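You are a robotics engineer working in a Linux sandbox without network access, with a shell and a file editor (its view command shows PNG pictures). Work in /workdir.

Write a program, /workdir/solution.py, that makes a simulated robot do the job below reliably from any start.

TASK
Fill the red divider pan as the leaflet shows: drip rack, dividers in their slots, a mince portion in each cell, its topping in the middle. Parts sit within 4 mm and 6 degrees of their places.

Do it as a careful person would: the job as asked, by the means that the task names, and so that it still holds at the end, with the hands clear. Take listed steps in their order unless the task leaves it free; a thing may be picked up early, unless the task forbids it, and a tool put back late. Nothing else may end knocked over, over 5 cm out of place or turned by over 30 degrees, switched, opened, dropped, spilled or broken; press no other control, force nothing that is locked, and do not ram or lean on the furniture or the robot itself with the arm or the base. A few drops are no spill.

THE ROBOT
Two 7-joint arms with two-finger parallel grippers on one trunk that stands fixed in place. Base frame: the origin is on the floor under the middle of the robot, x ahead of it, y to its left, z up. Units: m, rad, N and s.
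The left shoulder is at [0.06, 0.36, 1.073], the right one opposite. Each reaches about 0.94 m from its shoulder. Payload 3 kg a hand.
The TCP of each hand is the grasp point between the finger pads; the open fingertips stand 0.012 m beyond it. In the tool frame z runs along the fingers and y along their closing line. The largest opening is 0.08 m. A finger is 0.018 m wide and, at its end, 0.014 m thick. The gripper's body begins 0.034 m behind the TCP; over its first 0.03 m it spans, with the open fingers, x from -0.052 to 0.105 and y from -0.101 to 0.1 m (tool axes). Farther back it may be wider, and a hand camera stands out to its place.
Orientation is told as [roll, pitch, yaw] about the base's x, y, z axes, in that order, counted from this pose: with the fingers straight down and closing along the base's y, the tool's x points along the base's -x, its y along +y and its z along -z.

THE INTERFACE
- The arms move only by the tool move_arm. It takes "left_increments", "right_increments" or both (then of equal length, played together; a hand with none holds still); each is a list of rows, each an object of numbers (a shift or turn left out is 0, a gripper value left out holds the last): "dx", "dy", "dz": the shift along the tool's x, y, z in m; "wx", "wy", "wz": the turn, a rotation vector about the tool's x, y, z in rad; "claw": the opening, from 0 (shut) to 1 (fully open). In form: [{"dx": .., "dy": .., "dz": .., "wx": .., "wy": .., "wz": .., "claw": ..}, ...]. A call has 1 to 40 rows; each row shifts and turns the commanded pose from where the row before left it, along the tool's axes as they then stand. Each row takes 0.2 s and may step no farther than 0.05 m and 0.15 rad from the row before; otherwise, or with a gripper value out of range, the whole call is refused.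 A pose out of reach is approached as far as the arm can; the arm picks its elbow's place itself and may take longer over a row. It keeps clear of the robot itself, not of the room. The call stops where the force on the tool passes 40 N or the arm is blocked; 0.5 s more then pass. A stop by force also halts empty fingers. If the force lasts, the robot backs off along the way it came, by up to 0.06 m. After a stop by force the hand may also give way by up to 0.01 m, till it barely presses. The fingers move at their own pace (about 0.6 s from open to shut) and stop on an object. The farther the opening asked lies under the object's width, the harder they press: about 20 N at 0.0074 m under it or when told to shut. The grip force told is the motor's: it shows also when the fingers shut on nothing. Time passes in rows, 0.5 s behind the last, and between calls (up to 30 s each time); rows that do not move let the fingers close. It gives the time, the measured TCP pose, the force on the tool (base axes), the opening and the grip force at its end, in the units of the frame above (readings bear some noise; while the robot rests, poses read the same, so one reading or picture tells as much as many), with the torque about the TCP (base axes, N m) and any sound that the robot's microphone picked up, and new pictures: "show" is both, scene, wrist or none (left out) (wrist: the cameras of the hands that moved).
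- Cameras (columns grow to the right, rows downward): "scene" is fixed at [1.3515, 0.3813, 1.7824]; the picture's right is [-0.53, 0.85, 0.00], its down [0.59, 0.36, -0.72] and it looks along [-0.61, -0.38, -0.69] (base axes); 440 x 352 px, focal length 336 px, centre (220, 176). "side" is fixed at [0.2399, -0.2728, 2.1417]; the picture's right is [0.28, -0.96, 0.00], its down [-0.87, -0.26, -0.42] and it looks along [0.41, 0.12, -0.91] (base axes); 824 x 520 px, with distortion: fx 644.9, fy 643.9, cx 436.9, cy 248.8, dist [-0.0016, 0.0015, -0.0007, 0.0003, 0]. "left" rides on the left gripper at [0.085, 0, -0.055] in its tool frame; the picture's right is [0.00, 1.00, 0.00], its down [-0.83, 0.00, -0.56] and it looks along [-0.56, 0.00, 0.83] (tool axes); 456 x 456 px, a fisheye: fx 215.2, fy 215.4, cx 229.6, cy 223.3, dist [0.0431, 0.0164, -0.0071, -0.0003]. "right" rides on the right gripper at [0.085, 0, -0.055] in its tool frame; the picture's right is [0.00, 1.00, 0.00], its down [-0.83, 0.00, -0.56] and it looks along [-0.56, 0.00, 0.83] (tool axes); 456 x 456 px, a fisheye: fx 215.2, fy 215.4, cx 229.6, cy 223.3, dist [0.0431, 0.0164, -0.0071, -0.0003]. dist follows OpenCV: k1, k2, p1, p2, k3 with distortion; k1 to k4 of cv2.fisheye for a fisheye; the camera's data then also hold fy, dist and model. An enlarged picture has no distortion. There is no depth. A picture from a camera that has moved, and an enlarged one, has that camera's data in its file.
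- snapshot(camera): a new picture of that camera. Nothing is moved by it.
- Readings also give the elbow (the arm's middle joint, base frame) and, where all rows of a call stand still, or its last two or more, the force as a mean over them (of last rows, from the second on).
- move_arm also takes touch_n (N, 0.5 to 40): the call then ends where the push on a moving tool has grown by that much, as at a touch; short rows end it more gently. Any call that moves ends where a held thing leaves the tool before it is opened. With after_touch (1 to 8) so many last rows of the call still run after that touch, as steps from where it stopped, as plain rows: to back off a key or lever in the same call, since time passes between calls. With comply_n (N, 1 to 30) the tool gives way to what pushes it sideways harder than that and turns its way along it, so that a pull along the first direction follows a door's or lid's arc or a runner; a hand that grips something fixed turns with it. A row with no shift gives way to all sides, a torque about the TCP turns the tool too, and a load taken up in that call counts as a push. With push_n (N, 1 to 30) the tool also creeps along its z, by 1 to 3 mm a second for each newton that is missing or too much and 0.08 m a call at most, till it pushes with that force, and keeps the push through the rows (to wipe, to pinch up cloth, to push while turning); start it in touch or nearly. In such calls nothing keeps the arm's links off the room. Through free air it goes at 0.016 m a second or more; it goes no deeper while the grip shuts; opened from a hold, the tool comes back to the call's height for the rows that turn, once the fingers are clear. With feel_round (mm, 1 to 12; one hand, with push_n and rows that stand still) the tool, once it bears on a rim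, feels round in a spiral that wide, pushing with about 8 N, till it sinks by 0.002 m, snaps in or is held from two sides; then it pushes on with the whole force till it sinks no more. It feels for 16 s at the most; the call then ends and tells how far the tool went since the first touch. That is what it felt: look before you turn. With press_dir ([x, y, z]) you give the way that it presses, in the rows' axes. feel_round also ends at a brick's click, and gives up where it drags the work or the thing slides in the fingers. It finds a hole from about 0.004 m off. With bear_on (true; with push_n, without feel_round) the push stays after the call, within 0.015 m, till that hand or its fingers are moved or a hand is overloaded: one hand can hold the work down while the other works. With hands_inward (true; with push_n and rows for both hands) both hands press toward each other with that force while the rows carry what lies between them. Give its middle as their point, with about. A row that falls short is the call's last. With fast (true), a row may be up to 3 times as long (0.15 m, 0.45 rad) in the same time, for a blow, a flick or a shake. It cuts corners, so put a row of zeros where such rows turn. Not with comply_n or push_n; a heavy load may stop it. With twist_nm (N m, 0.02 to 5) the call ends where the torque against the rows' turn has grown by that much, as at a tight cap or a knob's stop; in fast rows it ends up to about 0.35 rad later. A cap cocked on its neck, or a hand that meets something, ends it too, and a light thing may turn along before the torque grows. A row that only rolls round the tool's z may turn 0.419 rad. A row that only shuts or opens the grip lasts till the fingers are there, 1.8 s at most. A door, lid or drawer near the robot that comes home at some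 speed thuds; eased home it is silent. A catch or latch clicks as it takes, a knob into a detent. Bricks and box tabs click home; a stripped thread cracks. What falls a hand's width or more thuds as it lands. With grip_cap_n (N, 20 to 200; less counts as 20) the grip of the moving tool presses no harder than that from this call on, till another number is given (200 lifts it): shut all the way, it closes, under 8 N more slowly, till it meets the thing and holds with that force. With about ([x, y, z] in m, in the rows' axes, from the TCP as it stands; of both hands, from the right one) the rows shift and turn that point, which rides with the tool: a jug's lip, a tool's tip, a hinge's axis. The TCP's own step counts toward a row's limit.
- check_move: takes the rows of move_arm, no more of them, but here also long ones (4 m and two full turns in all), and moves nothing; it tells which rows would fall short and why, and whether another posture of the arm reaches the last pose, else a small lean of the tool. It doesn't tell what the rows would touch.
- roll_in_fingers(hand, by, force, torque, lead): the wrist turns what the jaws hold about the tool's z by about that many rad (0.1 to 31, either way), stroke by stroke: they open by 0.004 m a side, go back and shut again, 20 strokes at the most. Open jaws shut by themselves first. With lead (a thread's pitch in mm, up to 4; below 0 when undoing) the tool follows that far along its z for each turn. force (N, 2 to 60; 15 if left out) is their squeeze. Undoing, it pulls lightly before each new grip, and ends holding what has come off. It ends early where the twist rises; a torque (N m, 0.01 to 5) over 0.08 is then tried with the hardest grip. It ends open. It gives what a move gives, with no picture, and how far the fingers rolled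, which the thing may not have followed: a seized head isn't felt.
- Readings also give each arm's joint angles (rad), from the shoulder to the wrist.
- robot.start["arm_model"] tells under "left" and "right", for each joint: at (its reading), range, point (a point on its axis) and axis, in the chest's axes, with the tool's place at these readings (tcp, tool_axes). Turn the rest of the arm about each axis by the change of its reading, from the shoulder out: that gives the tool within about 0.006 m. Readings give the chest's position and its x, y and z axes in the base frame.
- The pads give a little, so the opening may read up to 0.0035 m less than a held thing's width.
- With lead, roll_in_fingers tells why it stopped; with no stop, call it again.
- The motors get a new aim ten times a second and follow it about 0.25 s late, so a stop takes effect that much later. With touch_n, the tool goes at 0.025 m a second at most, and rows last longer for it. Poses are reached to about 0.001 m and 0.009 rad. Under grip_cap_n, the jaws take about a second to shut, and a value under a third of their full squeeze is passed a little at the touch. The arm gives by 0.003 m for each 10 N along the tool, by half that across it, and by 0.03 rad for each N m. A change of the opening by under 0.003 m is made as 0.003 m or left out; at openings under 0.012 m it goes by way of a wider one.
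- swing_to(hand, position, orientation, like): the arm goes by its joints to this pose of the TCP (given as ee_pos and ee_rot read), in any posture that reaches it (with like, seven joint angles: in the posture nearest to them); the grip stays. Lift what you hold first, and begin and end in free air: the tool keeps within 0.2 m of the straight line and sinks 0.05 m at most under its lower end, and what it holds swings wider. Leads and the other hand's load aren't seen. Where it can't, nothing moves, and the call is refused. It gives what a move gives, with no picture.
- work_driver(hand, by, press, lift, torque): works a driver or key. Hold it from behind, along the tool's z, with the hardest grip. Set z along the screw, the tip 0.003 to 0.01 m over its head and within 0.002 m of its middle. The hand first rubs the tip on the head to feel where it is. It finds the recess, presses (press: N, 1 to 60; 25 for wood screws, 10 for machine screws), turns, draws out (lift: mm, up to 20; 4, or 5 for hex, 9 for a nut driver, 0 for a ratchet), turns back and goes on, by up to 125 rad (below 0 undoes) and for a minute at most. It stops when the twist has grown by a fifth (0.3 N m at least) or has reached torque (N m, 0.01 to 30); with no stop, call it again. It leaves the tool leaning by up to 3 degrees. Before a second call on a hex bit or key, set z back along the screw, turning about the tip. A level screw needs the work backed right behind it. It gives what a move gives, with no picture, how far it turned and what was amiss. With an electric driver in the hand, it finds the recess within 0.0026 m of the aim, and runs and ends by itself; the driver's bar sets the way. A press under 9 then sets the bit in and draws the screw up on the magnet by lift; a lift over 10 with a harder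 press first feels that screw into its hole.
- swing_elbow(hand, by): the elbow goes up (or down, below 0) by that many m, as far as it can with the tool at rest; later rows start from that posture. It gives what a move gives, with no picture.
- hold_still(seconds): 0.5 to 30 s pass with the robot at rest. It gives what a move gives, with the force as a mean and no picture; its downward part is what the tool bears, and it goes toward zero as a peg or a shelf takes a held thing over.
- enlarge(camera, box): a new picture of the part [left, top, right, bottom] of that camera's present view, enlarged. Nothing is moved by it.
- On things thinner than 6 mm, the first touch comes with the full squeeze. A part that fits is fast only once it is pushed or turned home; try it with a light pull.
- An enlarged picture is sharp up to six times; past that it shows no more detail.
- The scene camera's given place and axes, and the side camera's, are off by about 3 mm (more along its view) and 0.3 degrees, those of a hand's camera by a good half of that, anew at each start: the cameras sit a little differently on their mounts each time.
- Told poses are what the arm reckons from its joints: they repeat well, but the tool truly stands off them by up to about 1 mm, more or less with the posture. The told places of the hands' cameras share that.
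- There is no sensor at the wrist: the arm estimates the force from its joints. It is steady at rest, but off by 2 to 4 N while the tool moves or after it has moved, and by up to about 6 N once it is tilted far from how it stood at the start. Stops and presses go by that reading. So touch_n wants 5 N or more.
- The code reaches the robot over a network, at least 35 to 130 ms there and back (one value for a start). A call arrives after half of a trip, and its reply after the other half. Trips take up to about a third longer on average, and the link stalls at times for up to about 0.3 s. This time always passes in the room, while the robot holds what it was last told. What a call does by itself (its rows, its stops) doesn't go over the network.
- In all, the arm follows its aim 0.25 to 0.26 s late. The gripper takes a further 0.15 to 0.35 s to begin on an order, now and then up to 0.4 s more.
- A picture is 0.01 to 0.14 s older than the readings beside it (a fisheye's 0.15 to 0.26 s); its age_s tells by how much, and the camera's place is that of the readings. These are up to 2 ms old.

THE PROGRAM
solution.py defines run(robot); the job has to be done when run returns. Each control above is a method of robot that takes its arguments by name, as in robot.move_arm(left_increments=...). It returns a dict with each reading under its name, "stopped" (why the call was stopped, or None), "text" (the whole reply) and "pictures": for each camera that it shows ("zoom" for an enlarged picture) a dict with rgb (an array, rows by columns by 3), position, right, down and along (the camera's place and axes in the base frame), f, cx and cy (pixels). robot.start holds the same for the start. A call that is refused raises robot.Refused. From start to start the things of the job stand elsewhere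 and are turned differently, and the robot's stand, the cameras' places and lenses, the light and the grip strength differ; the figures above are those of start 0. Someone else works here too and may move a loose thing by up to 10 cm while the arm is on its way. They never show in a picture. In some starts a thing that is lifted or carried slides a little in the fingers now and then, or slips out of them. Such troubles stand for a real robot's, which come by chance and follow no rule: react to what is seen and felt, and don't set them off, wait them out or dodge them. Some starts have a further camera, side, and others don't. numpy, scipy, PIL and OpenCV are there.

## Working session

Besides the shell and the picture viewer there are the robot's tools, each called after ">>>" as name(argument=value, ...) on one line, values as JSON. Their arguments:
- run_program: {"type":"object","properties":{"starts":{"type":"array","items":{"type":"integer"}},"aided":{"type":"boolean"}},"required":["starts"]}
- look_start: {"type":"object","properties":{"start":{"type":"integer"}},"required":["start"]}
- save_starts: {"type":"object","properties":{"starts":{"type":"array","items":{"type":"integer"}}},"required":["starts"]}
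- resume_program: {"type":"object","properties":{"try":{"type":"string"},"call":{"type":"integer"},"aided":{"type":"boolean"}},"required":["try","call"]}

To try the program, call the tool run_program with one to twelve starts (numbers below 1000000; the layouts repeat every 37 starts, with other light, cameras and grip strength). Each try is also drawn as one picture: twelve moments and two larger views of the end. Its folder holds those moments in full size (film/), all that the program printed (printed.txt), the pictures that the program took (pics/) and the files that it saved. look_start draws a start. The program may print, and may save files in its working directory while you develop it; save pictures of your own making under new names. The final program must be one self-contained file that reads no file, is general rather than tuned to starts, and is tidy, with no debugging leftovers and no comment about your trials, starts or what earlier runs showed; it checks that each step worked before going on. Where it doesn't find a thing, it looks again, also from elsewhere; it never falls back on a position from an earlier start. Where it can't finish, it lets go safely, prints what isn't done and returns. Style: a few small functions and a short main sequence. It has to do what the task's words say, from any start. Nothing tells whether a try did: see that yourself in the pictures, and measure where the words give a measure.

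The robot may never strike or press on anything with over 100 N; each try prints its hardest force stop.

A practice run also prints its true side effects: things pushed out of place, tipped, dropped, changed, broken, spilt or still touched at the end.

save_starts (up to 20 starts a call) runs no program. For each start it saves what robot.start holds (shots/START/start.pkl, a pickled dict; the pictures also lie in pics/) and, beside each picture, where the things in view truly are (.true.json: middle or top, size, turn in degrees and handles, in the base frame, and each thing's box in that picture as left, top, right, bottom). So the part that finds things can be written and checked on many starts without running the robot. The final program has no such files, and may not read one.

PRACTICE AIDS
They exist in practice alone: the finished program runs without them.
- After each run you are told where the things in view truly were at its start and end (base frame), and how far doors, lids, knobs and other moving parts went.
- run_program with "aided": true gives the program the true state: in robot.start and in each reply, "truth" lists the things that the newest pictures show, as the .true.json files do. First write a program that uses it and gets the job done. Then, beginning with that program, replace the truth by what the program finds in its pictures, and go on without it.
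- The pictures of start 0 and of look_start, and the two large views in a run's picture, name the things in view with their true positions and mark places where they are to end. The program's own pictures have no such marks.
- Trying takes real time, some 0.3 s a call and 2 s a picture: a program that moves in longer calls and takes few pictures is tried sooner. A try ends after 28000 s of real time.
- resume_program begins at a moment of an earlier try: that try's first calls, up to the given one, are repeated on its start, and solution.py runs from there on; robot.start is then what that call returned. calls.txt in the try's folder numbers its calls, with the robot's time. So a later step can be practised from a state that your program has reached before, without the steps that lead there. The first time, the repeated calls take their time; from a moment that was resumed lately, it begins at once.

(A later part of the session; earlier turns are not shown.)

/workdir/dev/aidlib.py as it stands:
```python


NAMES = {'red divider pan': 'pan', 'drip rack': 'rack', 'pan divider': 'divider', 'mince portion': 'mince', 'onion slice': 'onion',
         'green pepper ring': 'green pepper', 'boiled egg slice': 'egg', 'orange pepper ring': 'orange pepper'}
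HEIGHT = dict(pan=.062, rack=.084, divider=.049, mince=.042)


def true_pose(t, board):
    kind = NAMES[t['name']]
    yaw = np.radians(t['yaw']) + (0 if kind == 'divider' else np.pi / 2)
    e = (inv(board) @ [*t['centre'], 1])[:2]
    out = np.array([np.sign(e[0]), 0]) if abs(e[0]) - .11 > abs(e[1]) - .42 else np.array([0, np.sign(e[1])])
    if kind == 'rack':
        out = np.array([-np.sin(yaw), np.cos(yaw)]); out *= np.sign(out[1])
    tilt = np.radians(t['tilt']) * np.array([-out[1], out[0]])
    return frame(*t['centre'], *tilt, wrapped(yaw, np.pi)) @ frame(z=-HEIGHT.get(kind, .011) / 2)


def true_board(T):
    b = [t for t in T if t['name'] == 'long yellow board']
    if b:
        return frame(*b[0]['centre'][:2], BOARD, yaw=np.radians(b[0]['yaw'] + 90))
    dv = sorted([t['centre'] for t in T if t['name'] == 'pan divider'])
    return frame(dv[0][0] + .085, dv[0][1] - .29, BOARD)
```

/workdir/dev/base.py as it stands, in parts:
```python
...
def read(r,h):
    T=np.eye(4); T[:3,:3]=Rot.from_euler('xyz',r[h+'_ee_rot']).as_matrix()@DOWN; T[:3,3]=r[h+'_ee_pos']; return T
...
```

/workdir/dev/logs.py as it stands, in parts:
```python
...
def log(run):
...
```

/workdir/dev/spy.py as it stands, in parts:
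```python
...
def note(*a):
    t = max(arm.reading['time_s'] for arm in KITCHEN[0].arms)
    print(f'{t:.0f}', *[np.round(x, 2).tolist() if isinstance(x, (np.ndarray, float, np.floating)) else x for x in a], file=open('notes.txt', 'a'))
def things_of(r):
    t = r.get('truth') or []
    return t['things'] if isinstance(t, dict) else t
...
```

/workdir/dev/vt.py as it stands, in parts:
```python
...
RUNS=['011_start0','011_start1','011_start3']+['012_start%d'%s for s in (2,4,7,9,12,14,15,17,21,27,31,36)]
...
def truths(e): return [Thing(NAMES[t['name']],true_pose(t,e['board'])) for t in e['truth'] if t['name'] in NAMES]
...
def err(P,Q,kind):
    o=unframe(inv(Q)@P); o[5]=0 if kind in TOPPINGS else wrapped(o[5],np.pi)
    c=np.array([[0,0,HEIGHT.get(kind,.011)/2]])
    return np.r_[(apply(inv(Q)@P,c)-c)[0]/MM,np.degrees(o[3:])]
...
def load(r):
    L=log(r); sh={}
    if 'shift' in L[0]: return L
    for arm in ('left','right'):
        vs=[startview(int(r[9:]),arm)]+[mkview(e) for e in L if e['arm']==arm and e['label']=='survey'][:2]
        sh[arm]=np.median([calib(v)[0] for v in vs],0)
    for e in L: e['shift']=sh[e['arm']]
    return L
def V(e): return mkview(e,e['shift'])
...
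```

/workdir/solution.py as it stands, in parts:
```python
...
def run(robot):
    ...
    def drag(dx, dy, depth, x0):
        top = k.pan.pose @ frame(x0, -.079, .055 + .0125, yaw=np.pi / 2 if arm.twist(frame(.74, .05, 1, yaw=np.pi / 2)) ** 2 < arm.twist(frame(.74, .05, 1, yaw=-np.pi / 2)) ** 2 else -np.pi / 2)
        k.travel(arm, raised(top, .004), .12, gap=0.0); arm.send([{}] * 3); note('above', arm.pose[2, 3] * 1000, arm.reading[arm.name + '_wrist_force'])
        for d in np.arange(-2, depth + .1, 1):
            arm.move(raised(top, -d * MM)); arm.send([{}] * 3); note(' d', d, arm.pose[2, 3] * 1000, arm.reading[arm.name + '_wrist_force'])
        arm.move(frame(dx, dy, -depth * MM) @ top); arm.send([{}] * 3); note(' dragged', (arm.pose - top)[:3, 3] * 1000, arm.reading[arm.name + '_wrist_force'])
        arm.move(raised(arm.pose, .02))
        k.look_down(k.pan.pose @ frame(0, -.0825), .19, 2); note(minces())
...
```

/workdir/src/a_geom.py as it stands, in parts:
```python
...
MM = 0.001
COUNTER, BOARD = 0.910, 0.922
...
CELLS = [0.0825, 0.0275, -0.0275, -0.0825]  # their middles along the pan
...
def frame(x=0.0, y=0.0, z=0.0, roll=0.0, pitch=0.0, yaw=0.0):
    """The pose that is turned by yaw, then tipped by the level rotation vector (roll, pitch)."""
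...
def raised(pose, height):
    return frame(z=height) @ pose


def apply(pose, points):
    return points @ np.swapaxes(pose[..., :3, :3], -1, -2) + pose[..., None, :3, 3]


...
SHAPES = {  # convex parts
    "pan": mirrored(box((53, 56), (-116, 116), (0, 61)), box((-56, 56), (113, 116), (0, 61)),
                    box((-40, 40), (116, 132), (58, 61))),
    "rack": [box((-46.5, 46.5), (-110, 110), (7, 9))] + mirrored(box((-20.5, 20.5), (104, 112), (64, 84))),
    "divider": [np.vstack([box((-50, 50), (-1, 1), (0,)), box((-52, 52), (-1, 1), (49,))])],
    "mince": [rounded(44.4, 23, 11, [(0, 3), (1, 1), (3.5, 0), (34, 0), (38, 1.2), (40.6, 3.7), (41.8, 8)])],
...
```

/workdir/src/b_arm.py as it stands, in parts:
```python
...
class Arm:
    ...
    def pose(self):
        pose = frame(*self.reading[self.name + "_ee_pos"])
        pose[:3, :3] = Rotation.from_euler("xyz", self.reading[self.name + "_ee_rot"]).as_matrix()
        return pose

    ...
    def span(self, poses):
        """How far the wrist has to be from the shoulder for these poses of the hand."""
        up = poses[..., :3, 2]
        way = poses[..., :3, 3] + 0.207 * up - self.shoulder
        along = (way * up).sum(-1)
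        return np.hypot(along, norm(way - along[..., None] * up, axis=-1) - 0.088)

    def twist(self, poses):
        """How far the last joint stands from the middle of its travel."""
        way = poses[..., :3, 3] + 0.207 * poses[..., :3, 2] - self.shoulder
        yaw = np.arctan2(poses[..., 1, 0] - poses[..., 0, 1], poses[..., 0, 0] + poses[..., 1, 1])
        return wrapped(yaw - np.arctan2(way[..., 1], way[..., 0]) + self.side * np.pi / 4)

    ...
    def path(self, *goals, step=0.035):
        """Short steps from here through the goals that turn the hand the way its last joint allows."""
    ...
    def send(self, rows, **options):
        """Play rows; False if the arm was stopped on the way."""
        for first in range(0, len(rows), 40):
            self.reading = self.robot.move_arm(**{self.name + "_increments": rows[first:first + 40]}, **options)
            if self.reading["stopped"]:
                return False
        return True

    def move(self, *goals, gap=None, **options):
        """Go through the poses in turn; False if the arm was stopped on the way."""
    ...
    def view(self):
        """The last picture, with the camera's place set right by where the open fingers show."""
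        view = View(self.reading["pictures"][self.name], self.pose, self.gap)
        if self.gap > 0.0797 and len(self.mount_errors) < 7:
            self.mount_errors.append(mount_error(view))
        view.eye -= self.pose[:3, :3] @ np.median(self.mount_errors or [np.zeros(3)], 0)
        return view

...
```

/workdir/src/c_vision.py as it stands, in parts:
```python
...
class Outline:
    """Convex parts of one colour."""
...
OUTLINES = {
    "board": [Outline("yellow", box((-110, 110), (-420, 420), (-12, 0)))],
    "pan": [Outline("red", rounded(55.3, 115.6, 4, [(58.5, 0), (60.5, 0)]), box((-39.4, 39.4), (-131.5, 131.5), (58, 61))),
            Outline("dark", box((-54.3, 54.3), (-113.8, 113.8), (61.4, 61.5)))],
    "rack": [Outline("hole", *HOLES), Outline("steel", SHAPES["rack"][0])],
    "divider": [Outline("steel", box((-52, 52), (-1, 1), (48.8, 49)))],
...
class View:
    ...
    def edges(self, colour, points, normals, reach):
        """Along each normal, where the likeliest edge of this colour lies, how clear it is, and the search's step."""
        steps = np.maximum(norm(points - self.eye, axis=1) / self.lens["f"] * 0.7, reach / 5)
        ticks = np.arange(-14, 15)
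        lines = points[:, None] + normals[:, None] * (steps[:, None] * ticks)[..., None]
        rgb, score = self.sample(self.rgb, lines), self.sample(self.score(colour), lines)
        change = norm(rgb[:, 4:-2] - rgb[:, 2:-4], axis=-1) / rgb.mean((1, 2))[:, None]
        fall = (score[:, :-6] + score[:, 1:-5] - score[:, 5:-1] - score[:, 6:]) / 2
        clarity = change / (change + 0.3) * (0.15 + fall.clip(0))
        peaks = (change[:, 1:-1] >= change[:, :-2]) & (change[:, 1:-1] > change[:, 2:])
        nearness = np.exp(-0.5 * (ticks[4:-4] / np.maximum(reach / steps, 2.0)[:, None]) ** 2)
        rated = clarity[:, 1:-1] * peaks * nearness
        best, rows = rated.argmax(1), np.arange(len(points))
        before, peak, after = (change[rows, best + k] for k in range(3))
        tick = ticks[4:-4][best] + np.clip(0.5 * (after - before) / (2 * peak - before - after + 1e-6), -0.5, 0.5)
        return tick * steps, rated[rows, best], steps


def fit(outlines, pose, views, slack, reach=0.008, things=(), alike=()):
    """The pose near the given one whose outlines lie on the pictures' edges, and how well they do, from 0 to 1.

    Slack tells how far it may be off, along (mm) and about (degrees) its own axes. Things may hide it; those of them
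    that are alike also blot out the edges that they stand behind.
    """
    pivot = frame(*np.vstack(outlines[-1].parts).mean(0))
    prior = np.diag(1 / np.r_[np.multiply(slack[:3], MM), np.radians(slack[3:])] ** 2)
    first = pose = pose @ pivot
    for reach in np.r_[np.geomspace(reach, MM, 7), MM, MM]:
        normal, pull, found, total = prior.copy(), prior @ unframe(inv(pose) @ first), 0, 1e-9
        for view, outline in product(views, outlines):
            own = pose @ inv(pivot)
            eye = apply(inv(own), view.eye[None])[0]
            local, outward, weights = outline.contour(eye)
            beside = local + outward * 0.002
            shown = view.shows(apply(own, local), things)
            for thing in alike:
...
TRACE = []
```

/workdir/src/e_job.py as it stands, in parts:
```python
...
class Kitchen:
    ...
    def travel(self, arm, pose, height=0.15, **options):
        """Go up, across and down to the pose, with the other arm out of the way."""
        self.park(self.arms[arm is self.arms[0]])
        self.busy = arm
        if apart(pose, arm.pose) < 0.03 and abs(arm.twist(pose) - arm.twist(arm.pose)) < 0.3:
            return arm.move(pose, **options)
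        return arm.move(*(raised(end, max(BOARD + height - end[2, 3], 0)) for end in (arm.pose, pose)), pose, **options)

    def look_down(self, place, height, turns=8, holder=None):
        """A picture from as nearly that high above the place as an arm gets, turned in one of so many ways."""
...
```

View /workdir/out/a.png

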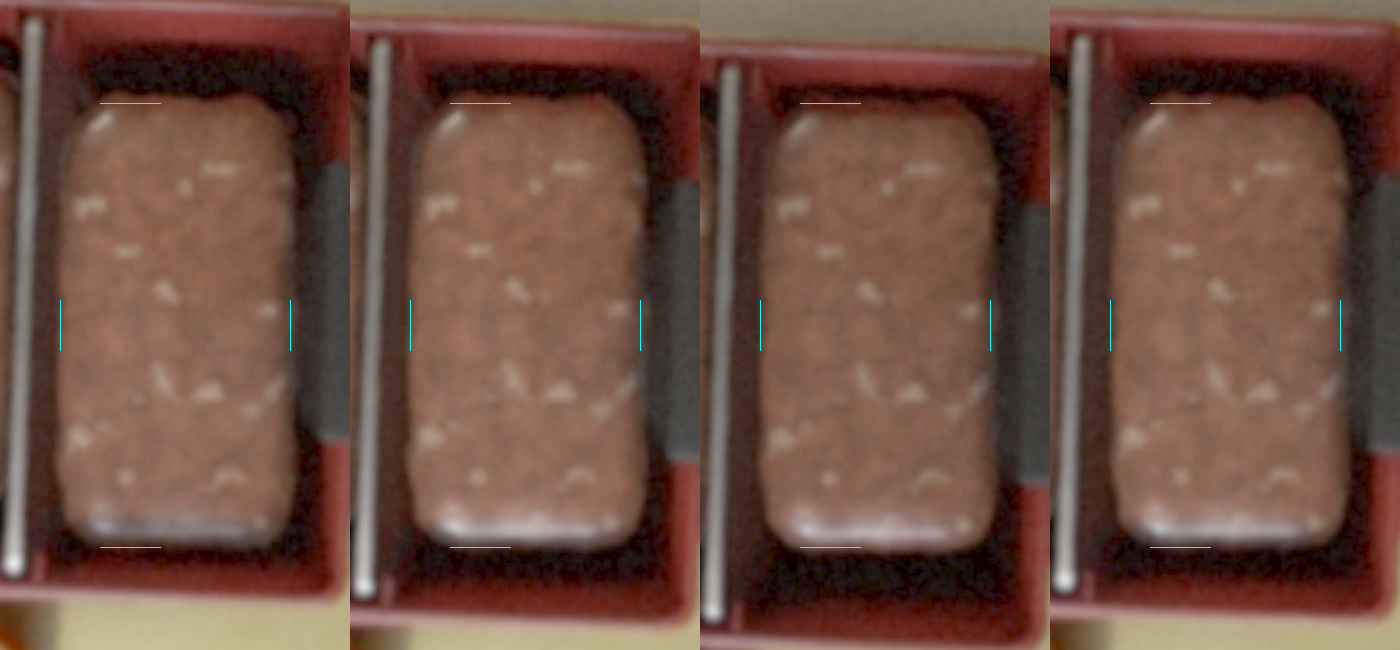

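```bash
cd /workdir; cat > /tmp/u6.py <<'E'
src=open('/workdir/dev/vt.py').read(); exec(src)
vis=open('/workdir/src/c_vision.py').read()
L=load('015_start0'); 
old=[e for r in RUNS[::2] for e in load(r) if e['kind']=='mince' and e['label'] in('pre','held')]
print(len(old), {e['label'] for r in RUNS[:1] for e in load(r)})
rng=np.random.default_rng(0)
for fine,lg in ((1,0),(2,0),(3,0),(1,1),(2,1),(3,1)):
    s=vis.replace("np.r_[np.geomspace(reach, MM, 7), MM, MM]",f"np.r_[np.geomspace(reach, {fine}*MM, 7), {fine}*MM, {fine}*MM]")
    if lg: s=s.replace("change = norm(rgb[:, 4:-2] - rgb[:, 2:-4], axis=-1) / rgb.mean((1, 2))[:, None]","change = norm(np.log(rgb[:, 4:-2] / rgb[:, 2:-4]), axis=-1)")
    exec(s); out=[]
    for i,e in enumerate(L):
        v=V(e); T=truths(e); pan=[t for t in T if t.kind=='pan'][0]; y=CELLS[min(i,3)]
        m=min([t for t in T if t.kind=='mince'],key=lambda t:abs(t.pose[1,3]-pan.pose[1,3]-y))
        inside=[t for t in T if t.kind in('rack','mince','divider')]; r=[]
        for dx in (-.005,0,.005):
            oth=[t for t in inside+[pan] if t is not m]
            P,q=fit([Outline('bright',*SHAPES['mince'])],pan.pose@frame(dx,y*np.sign(pan.pose[1,1]),.013),[v],(4,3,1,1,1,3),.004,oth)
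            r.append((q,err(P,m.pose,'mince')[0].round(1)))
        out+=[max(r)[1]]
    E={'pre':[],'held':[]}
    for e in old:
        v=V(e); T=truths(e); c=[t for t in T if t.kind=='mince']
        m=min(c,key=lambda t:norm((t.pose-e['pose'])[:2,3])); oth=[t for t in T if t is not m]; TRACE.clear()
        sl=(8,8,.7,.5,.5,8) if e['label']=='pre' else (2,.7,4,2,3,2)
        P,q=fit(OUTLINES['mince'],m.pose@frame(.001,.0005),[v],sl,.004,oth,[t for t in oth if t.kind=='mince']); E[e['label']].append(np.r_[err(P,m.pose,'mince')[[0,1,2,5]],q])
    print(fine,lg,np.array(out),*[(k,np.mean(x,0).round(2),np.std(x,0).round(2)) for k,x in E.items()])
E
python /tmp/u6.py
```

```text
49 {'survey', 'held0.068', 'held0.095', 'pre', 'after', 'hover'}
1 0 [-0.1  0.4  0.9  1.4  1.3 -2.   1.3] ('pre', array([ 0.23, -0.29,  0.39,  0.07,  0.66]), array([3.1 , 1.92, 0.47, 1.26, 0.28])) ('held', np.float64(nan), np.float64(nan))
2 0 [-0.1  0.3  0.8  1.1  0.8 -1.6  1. ] ('pre', array([ 0.22, -0.27,  0.44,  0.  ,  0.73]), array([3.16, 2.08, 0.52, 1.27, 0.29])) ('held', np.float64(nan), np.float64(nan))
3 0 [-0.6  0.3  0.5  1.   0.9 -1.4  0.9] ('pre', array([ 0.35, -0.28,  0.38,  0.12,  0.76]), array([3.3 , 2.23, 0.45, 1.14, 0.3 ])) ('held', np.float64(nan), np.float64(nan))
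1 1 [-0.9 -0.4 -1.1  0.9  0.3 -1.9  0.3] ('pre', array([ 0.23, -0.27,  0.28,  0.22,  0.67]), array([3.21, 2.06, 0.48, 1.46, 0.28])) ('held', np.float64(nan), np.float64(nan))
2 1 [-1.1 -0.3 -0.3  0.8  0.3 -1.8  0.4] ('pre', array([ 0.28, -0.3 ,  0.3 ,  0.12,  0.73]), array([3.06, 2.15, 0.56, 1.48, 0.29])) ('held', np.float64(nan), np.float64(nan))
3 1 [-1.2 -0.3 -0.4  0.7  0.2 -1.9  0.3] ('pre', array([ 0.4 , -0.27,  0.22,  0.09,  0.77]), array([3.21, 2.29, 0.51, 1.31, 0.3 ])) ('held', np.float64(nan), np.float64(nan))
numpy/_core/fromnumeric.py:3860: RuntimeWarning: Mean of empty slice.
  return _methods._mean(a, axis=axis, dtype=dtype,
numpy/_core/_methods.py:144: RuntimeWarning: invalid value encountered in scalar divide
  ret = ret.dtype.type(ret / rcount)
numpy/_core/_methods.py:222: RuntimeWarning: Degrees of freedom <= 0 for slice
  ret = _var(a, axis=axis, dtype=dtype, out=out, ddof=ddof,
numpy/_core/_methods.py:180: RuntimeWarning: invalid value encountered in divide
  arrmean = um.true_divide(arrmean, div, out=arrmean,
numpy/_core/_methods.py:214: RuntimeWarning: invalid value encountered in scalar divide
  ret = ret.dtype.type(ret / rcount)
```

```bash
cd /workdir; cat dev/plantest.py | head -50; cat dev/common.py; python - <<'E'
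import sys; sys.path.insert(0,'dev')
import json,glob
T=json.load(open(glob.glob('shots/3/pics/*scene.true.json')[0]))
T=T['things'] if isinstance(T,dict) else T
for t in T: print(t['name'],t['centre'],t.get('yaw'),t.get('tilt'))
E
```

```text
import sys,time; sys.path.insert(0,'/workdir/dev')
import common
exec(''.join(open('/workdir/'+f).read() for f in ('src/a_geom.py','src/b_arm.py','src/d_plan.py','dev/aidlib.py')))
class R: start=None
arms=[Arm(R,'left',1),Arm(R,'right',-1)]
for s in (map(int,sys.argv[1:]) if sys.argv[1:] else range(37)):
    T=common.truth(s); board=true_board(T); things=[Thing(NAMES[t['name']],true_pose(t,board)) for t in T if t['name'] in NAMES]
    pan=[t for t in things if t.kind=='pan'][0]; o=f'{s:2d}'; done=[]; t0=time.time()
    steps=[('rack',0,.002)]+[('divider',k,.009) for k in(-1,0,1)]+[('mince',k,.009) for k in(1.5,.5,-.5,-1.5)]+[(n,1.5-i,.051) for i,n in enumerate(TOPPINGS)]
    for kind,k,z in steps:
        goal=pan.pose@frame(0,k*PITCH,z)
        c=[t for t in things if t.kind==kind and t not in done]; th=min(c,key=lambda t:norm(t.pose[:2,3]-pan.pose[:2,3]))
        rel=Relief(board,[t for t in things if t is not th]); o+=' '+kind[0]+':'
        for leg in range(2):
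            stop=next_stop(arms,kind,th.pose,goal,rel); cost,arm,hold,P,gap=plan(arms,kind,th.pose,stop,rel)
            o+=f'{arm.name[0].upper()}{np.degrees(unframe(hold)[4]):.0f}'+('*' if gap==.08 else '')+(f'({cost:.0f})' if cost>12 else '')
            th.pose=stop
            if stop is goal: break
        done.append(th)
    print(o,f'{time.time()-t0:.0f}s',flush=True)
import json,glob,pickle,numpy as np,cv2
def truth(s):
    th={}
    out=[]
    for f in sorted(glob.glob(f'/workdir/shots/{s}/pics/*.true.json')):
        for t in json.load(open(f))['things']:
            k=(t['name'],tuple(t['centre']))
            if k not in th: th[k]=t; out.append(t)
    return out
def start(s): return pickle.load(open(f'/workdir/shots/{s}/start.pkl','rb'))
def project(p,P):
    P=np.asarray(P,float); d=P-p['position']
    x,y,z=d@p['right'],d@p['down'],d@p['along']
    fy=p.get('fy',p['f'])
    if p.get('model')=='fisheye':
        r=np.hypot(x,y)+1e-12; th=np.arctan2(r,z); k=p['dist']
        td=th*(1+k[0]*th**2+k[1]*th**4+k[2]*th**6+k[3]*th**8)
        return np.stack([p['cx']+p['f']*td*x/r,p['cy']+fy*td*y/r],-1)
    x,y=x/z,y/z
    if 'dist' in p:
        k1,k2,p1,p2,k3=p['dist']; r2=x*x+y*y; c=1+k1*r2+k2*r2*r2+k3*r2**3
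        x,y=x*c+2*p1*x*y+p2*(r2+2*x*x),y*c+p1*(r2+2*y*y)+2*p2*x*y
    return np.stack([p['cx']+p['f']*x,p['cy']+fy*y],-1)
def board(s):
    T=truth(s); b=[t for t in T if t['name']=='long yellow board']
    if b: return np.array(b[0]['centre'])
    dv=sorted([t['centre'] for t in T if t['name']=='pan divider'])
    return np.array([dv[0][0]+.085,dv[0][1]-.29,.922])
from scipy.spatial.transform import Rotation as Rot
from scipy.optimize import least_squares
def load(run,n):
    f=glob.glob(f'/workdir/runs/{run}*/pics/{n:03d}_*.json'); f=[x for x in f if 'true' not in x][0]
    p=json.load(open(f)); p={k:(np.array(v) if isinstance(v,list) else v) for k,v in p.items()}
    p['rgb']=cv2.imread(f[:-4]+'png')[:,:,::-1].copy(); return p
def corr(p,d):
    A=np.stack([p['right'],p['down'],p['along']],1); q=dict(p)
    q['position']=p['position']+A@d[:3]; B=A@Rot.from_rotvec(d[3:]).as_matrix()
    q['right'],q['down'],q['along']=B.T; return q
def ray(p,uv):
    uv=np.asarray(uv,float)
    x=(uv[...,0]-p['cx'])/p['f']; y=(uv[...,1]-p['cy'])/p.get('fy',p['f'])
    return x[...,None]*p['right']+y[...,None]*p['down']+p['along']
def onz(p,uv,z):
    r=ray(p,uv); return p['position']+r*((z-p['position'][2])/r[...,2])[...,None]
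def tri(*obs):
    A=np.zeros((3,3));b=np.zeros(3)
    for p,uv in obs:
        r=ray(p,uv); r/=np.linalg.norm(r); M=np.eye(3)-np.outer(r,r); A+=M; b+=M@p['position']
    X=np.linalg.solve(A,b); return X,[np.round(project(p,X)-uv,1) for p,uv in obs]
red divider pan [0.79, 0.085, 0.953] -90.0 0
drip rack [0.845, 0.45, 0.96] -108.0 3
pan divider [0.723, 0.415, 0.946] -90.0 0
pan divider [0.723, 0.28, 0.946] -90.0 0
pan divider [0.68, 0.35, 0.946] -90.0 0
mince portion [0.896, -0.087, 0.937] -9.0 20
onion slice [0.669, -0.284, 0.927] -14.0 0
mince portion [0.815, -0.178, 0.943] -93.0 0
green pepper ring [0.705, -0.102, 0.927] -90.0 0
mince portion [0.848, -0.28, 0.943] 34.0 0
boiled egg slice [0.642, -0.084, 0.923] 9.0 22
mince portion [0.674, -0.382, 0.937] 82.0 20
orange pepper ring [0.676, -0.168, 0.927] 20.0 0
long yellow board [0.765, 0.06, 0.922] -90.0 0
```

```bash
cd /workdir; cat > dev/exp2.py <<'E'


def run(robot):
    k = Kitchen(robot)
    k.board = frame(.765, .06, BOARD)
    arm = k.busy = k.arms[1]
    def minces():
        return [(t['centre'], t['yaw'], t['tilt']) for t in things_of(k.busy.reading) if t['name'] == 'mince portion']
    def F(): return np.array(arm.reading[arm.name + '_wrist_force'])
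    def drag(near, way, lean, back):
        k.look_down(frame(*near, BOARD), .25, holder=arm); note(minces())
        t = min([t for t in things_of(arm.reading) if t['name'] == 'mince portion'], key=lambda t: norm(np.array(t['centre'][:2]) - near))
        P = true_pose(t, k.board); way = np.array([*way, 0]); u = way / norm(way)
        spot_ = apply(P, np.array([[0, 0, .0418]]))[0] - (u - P[:3, 2] * (u @ P[:3, 2])) * back
        az = np.arctan2(*(spot_ - arm.shoulder)[1::-1])
        hand = frame(*spot_, yaw=az) @ frame(pitch=-lean) @ frame(.009, 0, .0125)
        note('span', arm.span(hand), arm.twist(hand))
        k.travel(arm, raised(hand, .006), .12, gap=0.0); arm.send([{}] * 3); rest = F(); note('above', (arm.pose - hand)[:3, 3] * 1000, rest)
        R = arm.pose[:3, :3].T; down = (R @ (0, 0, -1) * (-1, 1, -1)).tolist(); push = max(1, rest[2] + 4)
        arm.send([{}] * 10, push_n=push, press_dir=down); note('pressed', push, (arm.pose - hand)[:3, 3] * 1000, F())
        n = int(norm(way) / .002 / 3); row = dict(zip(('dx', 'dy', 'dz'), (R @ way / n / 3 * (-1, 1, -1)).tolist()))
        for _ in range(3):
            arm.send([row] * n, push_n=push, press_dir=down, show='wrist'); arm.view(); note(' dragged', (arm.pose - hand)[:3, 3] * 1000, F(), minces())
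        print(arm.reading['text'][:600])
        arm.move(raised(arm.pose, .03))
    drag((.896, -.087), (-.066, -.0), .65, .005)
    drag((.848, -.28), (-.066, -.0), .35, .008)
    drag((.815, -.178), (0.0, -.04), 0.2, .008)
    k.look_down(frame(.8, -.2, BOARD), .25, holder=arm); note(minces())
E
cat src/a_geom.py src/c_vision.py src/b_arm.py src/d_plan.py src/e_job.py dev/aidlib.py dev/spy.py dev/exp2.py > solution.py; python -c "import solution"
```

```text
(no output)
```

>>> run_program(starts=[3], aided=true)

```text
start 3: the program ran to its end; ended at 83 s after 30 calls; force stops 0; side effects: none; picture: runs/016_start3/film.png
truly, at the start (base frame, m): red divider pan middle [0.79, 0.085, 0.953], turned -90.0 degrees; drip rack middle [0.845, 0.45, 0.96], turned -108.0 degrees; pan divider middle [0.723, 0.415, 0.946], turned -90.0 degrees; pan divider middle [0.723, 0.28, 0.946], turned -90.0 degrees; pan divider middle [0.68, 0.35, 0.946], turned -90.0 degrees; mince portion middle [0.896, -0.087, 0.937], turned -9.0 degrees; onion slice middle [0.669, -0.284, 0.927], turned -14.0 degrees; mince portion middle [0.815, -0.178, 0.943], turned -93.0 degrees; green pepper ring middle [0.705, -0.102, 0.927], turned -90.0 degrees; mince portion middle [0.848, -0.28, 0.943], turned 34.0 degrees; boiled egg slice middle [0.642, -0.084, 0.923], turned 9.0 degrees; mince portion middle [0.674, -0.382, 0.937], turned 82.0 degrees; orange pepper ring middle [0.676, -0.168, 0.927], turned 20.0 degrees; long yellow board middle [0.765, 0.06, 0.922], turned -90.0 degrees
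truly, at the end (base frame, m): red divider pan middle [0.79, 0.085, 0.953], turned -90.0 degrees; drip rack middle [0.845, 0.45, 0.96], turned -108.0 degrees; pan divider middle [0.723, 0.415, 0.946], turned -90.0 degrees; pan divider middle [0.723, 0.28, 0.946], turned -90.0 degrees; pan divider middle [0.68, 0.35, 0.946], turned -90.0 degrees; mince portion middle [0.849, -0.088, 0.943], turned -7.0 degrees; onion slice middle [0.669, -0.284, 0.927], turned -14.0 degrees; mince portion middle [0.817, -0.213, 0.943], turned -93.0 degrees; green pepper ring middle [0.705, -0.102, 0.927], turned -90.0 degrees; mince portion middle [0.797, -0.281, 0.943], turned 34.0 degrees; boiled egg slice middle [0.642, -0.084, 0.923], turned 9.0 degrees; mince portion middle [0.674, -0.382, 0.937], turned 82.0 degrees; orange pepper ring middle [0.676, -0.168, 0.927], turned 20.0 degrees; long yellow board middle [0.765, 0.06, 0.922], turned -90.0 degrees; wooden spatula middle [1.04, -0.26, 0.916], turned -6.0 degrees; trivet middle [0.725, -0.53, 0.919], turned -85.0 degrees
time_s: 29.4
left_ee_pos: [0.4194, 0.3998, 1.1999]
left_ee_rot: [0.001, -0.002, 0.0]
left_wrist_force: [-0.3, 0.0, 0.4]
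left_torque: [-0.01, -0.01, 0.14]
left_finger_gap: 0.08
left_grasp_force: 0.1
left_joint angles: [0.105, -0.635, -0.161, 2.332, -0.098, 1.438, -0.012]
left_elbow: [-0.0599, 0.3859, 1.376]
right_ee_pos: [0.8407, -0.0879, 0.9784]
right_ee_rot: [0.0, -0.649, 0.309]
right_wrist_force: [4.1, -0.3, 2.3]
right_torque: [0.11, 0.2, -0.13]
right_finger_gap: 0.0
right_grasp_force: 23.3
right_joint angles: [0.405, 0.74, -0.082, 1.468, 0.08, 0.288, -0.016]
right_elbow: [0.314, -0.2579, 1.
time_s: 53.7
left_ee_pos: [0.4194, 0.3998, 1.1999]
left_ee_rot: [0.001, -0.002, 0.0]
left_wrist_force: [-0.4, 1.5, -0.6]
left_torque: [-0.33, -0.12, -0.07]
left_finger_gap: 0.08
left_grasp_force: 0.1
left_joint angles: [0.105, -0.635, -0.161, 2.332, -0.098, 1.438, -0.012]
left_elbow: [-0.0599, 0.3859, 1.376]
right_ee_pos: [0.7929, -0.2796, 0.9777]
right_ee_rot: [0.0, -0.351, 0.101]
right_wrist_force: [3.9, -0.3, 2.9]
right_torque: [0.12, 0.41, -0.05]
right_finger_gap: 0.0
right_grasp_force: 24.0
right_joint angles: [0.215, 0.518, -0.119, 1.702, 0.094, 0.576, -0.049]
right_elbow: [0.2849, -0.32
time_s: 75.3
left_ee_pos: [0.4194, 0.4, 1.1999]
left_ee_rot: [0.001, -0.002, 0.0]
left_wrist_force: [-0.7, 0.5, -0.8]
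left_torque: [-0.23, -0.1, -0.06]
left_finger_gap: 0.08
left_grasp_force: 0.0
left_joint angles: [0.105, -0.635, -0.161, 2.332, -0.098, 1.438, -0.012]
left_elbow: [-0.0599, 0.3859, 1.376]
right_ee_pos: [0.8229, -0.2086, 0.9768]
right_ee_rot: [0.0, -0.206, 0.246]
right_wrist_force: [0.1, 3.8, 6.9]
right_torque: [-0.16, 0.26, -0.19]
right_finger_gap: 0.0
right_grasp_force: 23.6
right_joint angles: [0.229, 0.712, -0.049, 1.319, 0.054, 0.906, -0.08]
right_elbow: [0.3231, -0.303, 1.
```

```bash
cd /workdir; cut -c1-330 runs/016_start3/notes.txt
```

```text
10 [([0.896, -0.087, 0.937], -9.0, 20), ([0.815, -0.178, 0.943], -93.0, 0), ([0.848, -0.28, 0.943], 34.0, 0), ([0.674, -0.382, 0.937], 82.0, 20)]
10 span 0.69 -0.79
18 above [0.25, 0.02, 6.56] [1.4, -0.3, -0.6]
21 pressed 3.4 [0.05, 0.22, 1.66] [1.9, 0.1, 3.1]
24  dragged [-20.95, -1.08, 7.46] [5.0, -1.2, 3.8] [([0.883, -0.088, 0.942], -9.0, 1), ([0.815, -0.178, 0.943], -93.0, 0), ([0.848, -0.28, 0.943], 34.0, 0), ([0.674, -0.381, 0.937], 82.0, 19)]
27  dragged [-44.15, -0.68, 7.96] [4.0, -0.8, 3.8] [([0.866, -0.088, 0.942], -7.0, 0), ([0.815, -0.178, 0.943], -93.0, 0), ([0.848, -0.28, 0.943], 34.0, 0), ([0.674, -0.381, 0.937], 82.0, 19)]
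29  dragged [-66.45, -0.78, 8.06] [4.1, -0.3, 2.3] [([0.849, -0.088, 0.943], -7.0, 0), ([0.815, -0.178, 0.943], -93.0, 0), ([0.848, -0.28, 0.943], 34.0, 0), ([0.674, -0.381, 0.937], 82.0, 19)]
37 [([0.849, -0.088, 0.943], -7.0, 0), ([0.815, -0.178, 0.943], -93.0, 0), ([0.848, -0.28, 0.943], 34.0, 0), ([0.674, -0.382, 0.937], 82.0, 19)]
37 span 0.65 -0.79
43 above [-0.15, 0.68, 6.17] [1.6, 0.4, 0.8]
45 pressed 4.8 [-0.05, 0.68, -0.43] [1.4, 0.5, 4.6]
48  dragged [-22.15, 0.58, -0.93] [3.1, 0.0, 4.5] [([0.849, -0.088, 0.943], -7.0, 0), ([0.815, -0.178, 0.943], -93.0, 0), ([0.833, -0.28, 0.942], 34.0, 0), ([0.674, -0.382, 0.937], 82.0, 19)]
51  dragged [-44.75, -0.22, -0.83] [3.5, -0.1, 4.5] [([0.849, -0.088, 0.943], -7.0, 0), ([0.815, -0.178, 0.943], -93.0, 0), ([0.814, -0.281, 0.943], 34.0, 0), ([0.674, -0.382, 0.937], 82.0, 19)]
54  dragged [-67.25, -0.02, -0.93] [3.9, -0.3, 2.9] [([0.849, -0.088, 0.943], -7.0, 0), ([0.815, -0.178, 0.943], -93.0, 0), ([0.797, -0.28, 0.942], 34.0, 0), ([0.674, -0.382, 0.937], 82.0, 19)]
61 [([0.849, -0.088, 0.943], -7.0, 0), ([0.815, -0.178, 0.943], -93.0, 0), ([0.797, -0.28, 0.943], 34.0, 0), ([0.674, -0.382, 0.937], 82.0, 19)]
61 span 0.66 -0.79
67 above [0.75, -0.45, 6.36] [2.3, 0.2, 0.7]
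70 pressed 4.7 [0.55, -0.25, -0.54] [1.3, 0.2, 4.8]
72  dragged [0.65, -12.65, -0.34] [0.3, 3.4, 2.1] [([0.849, -0.088, 0.943], -7.0, 0), ([0.815, -0.188, 0.943], -93.0, 0), ([0.797, -0.28, 0.943], 34.0, 0), ([0.674, -0.382, 0.937], 82.0, 19)]
74  dragged [0.85, -26.35, -0.94] [0.8, 4.4, 4.8] [([0.849, -0.088, 0.943], -7.0, 0), ([0.816, -0.2, 0.942], -93.0, 0), ([0.797, -0.28, 0.943], 34.0, 0), ([0.674, -0.382, 0.937], 82.0, 19)]
75  dragged [1.75, -40.15, -1.04] [0.1, 3.8, 6.9] [([0.849, -0.088, 0.943], -7.0, 0), ([0.817, -0.213, 0.942], -93.0, 0), ([0.797, -0.281, 0.943], 34.0, 0), ([0.674, -0.382, 0.937], 82.0, 19)]
83 [([0.849, -0.088, 0.943], -7.0, 0), ([0.817, -0.213, 0.943], -93.0, 0), ([0.797, -0.281, 0.943], 34.0, 0), ([0.674, -0.382, 0.937], 82.0, 19)]
```

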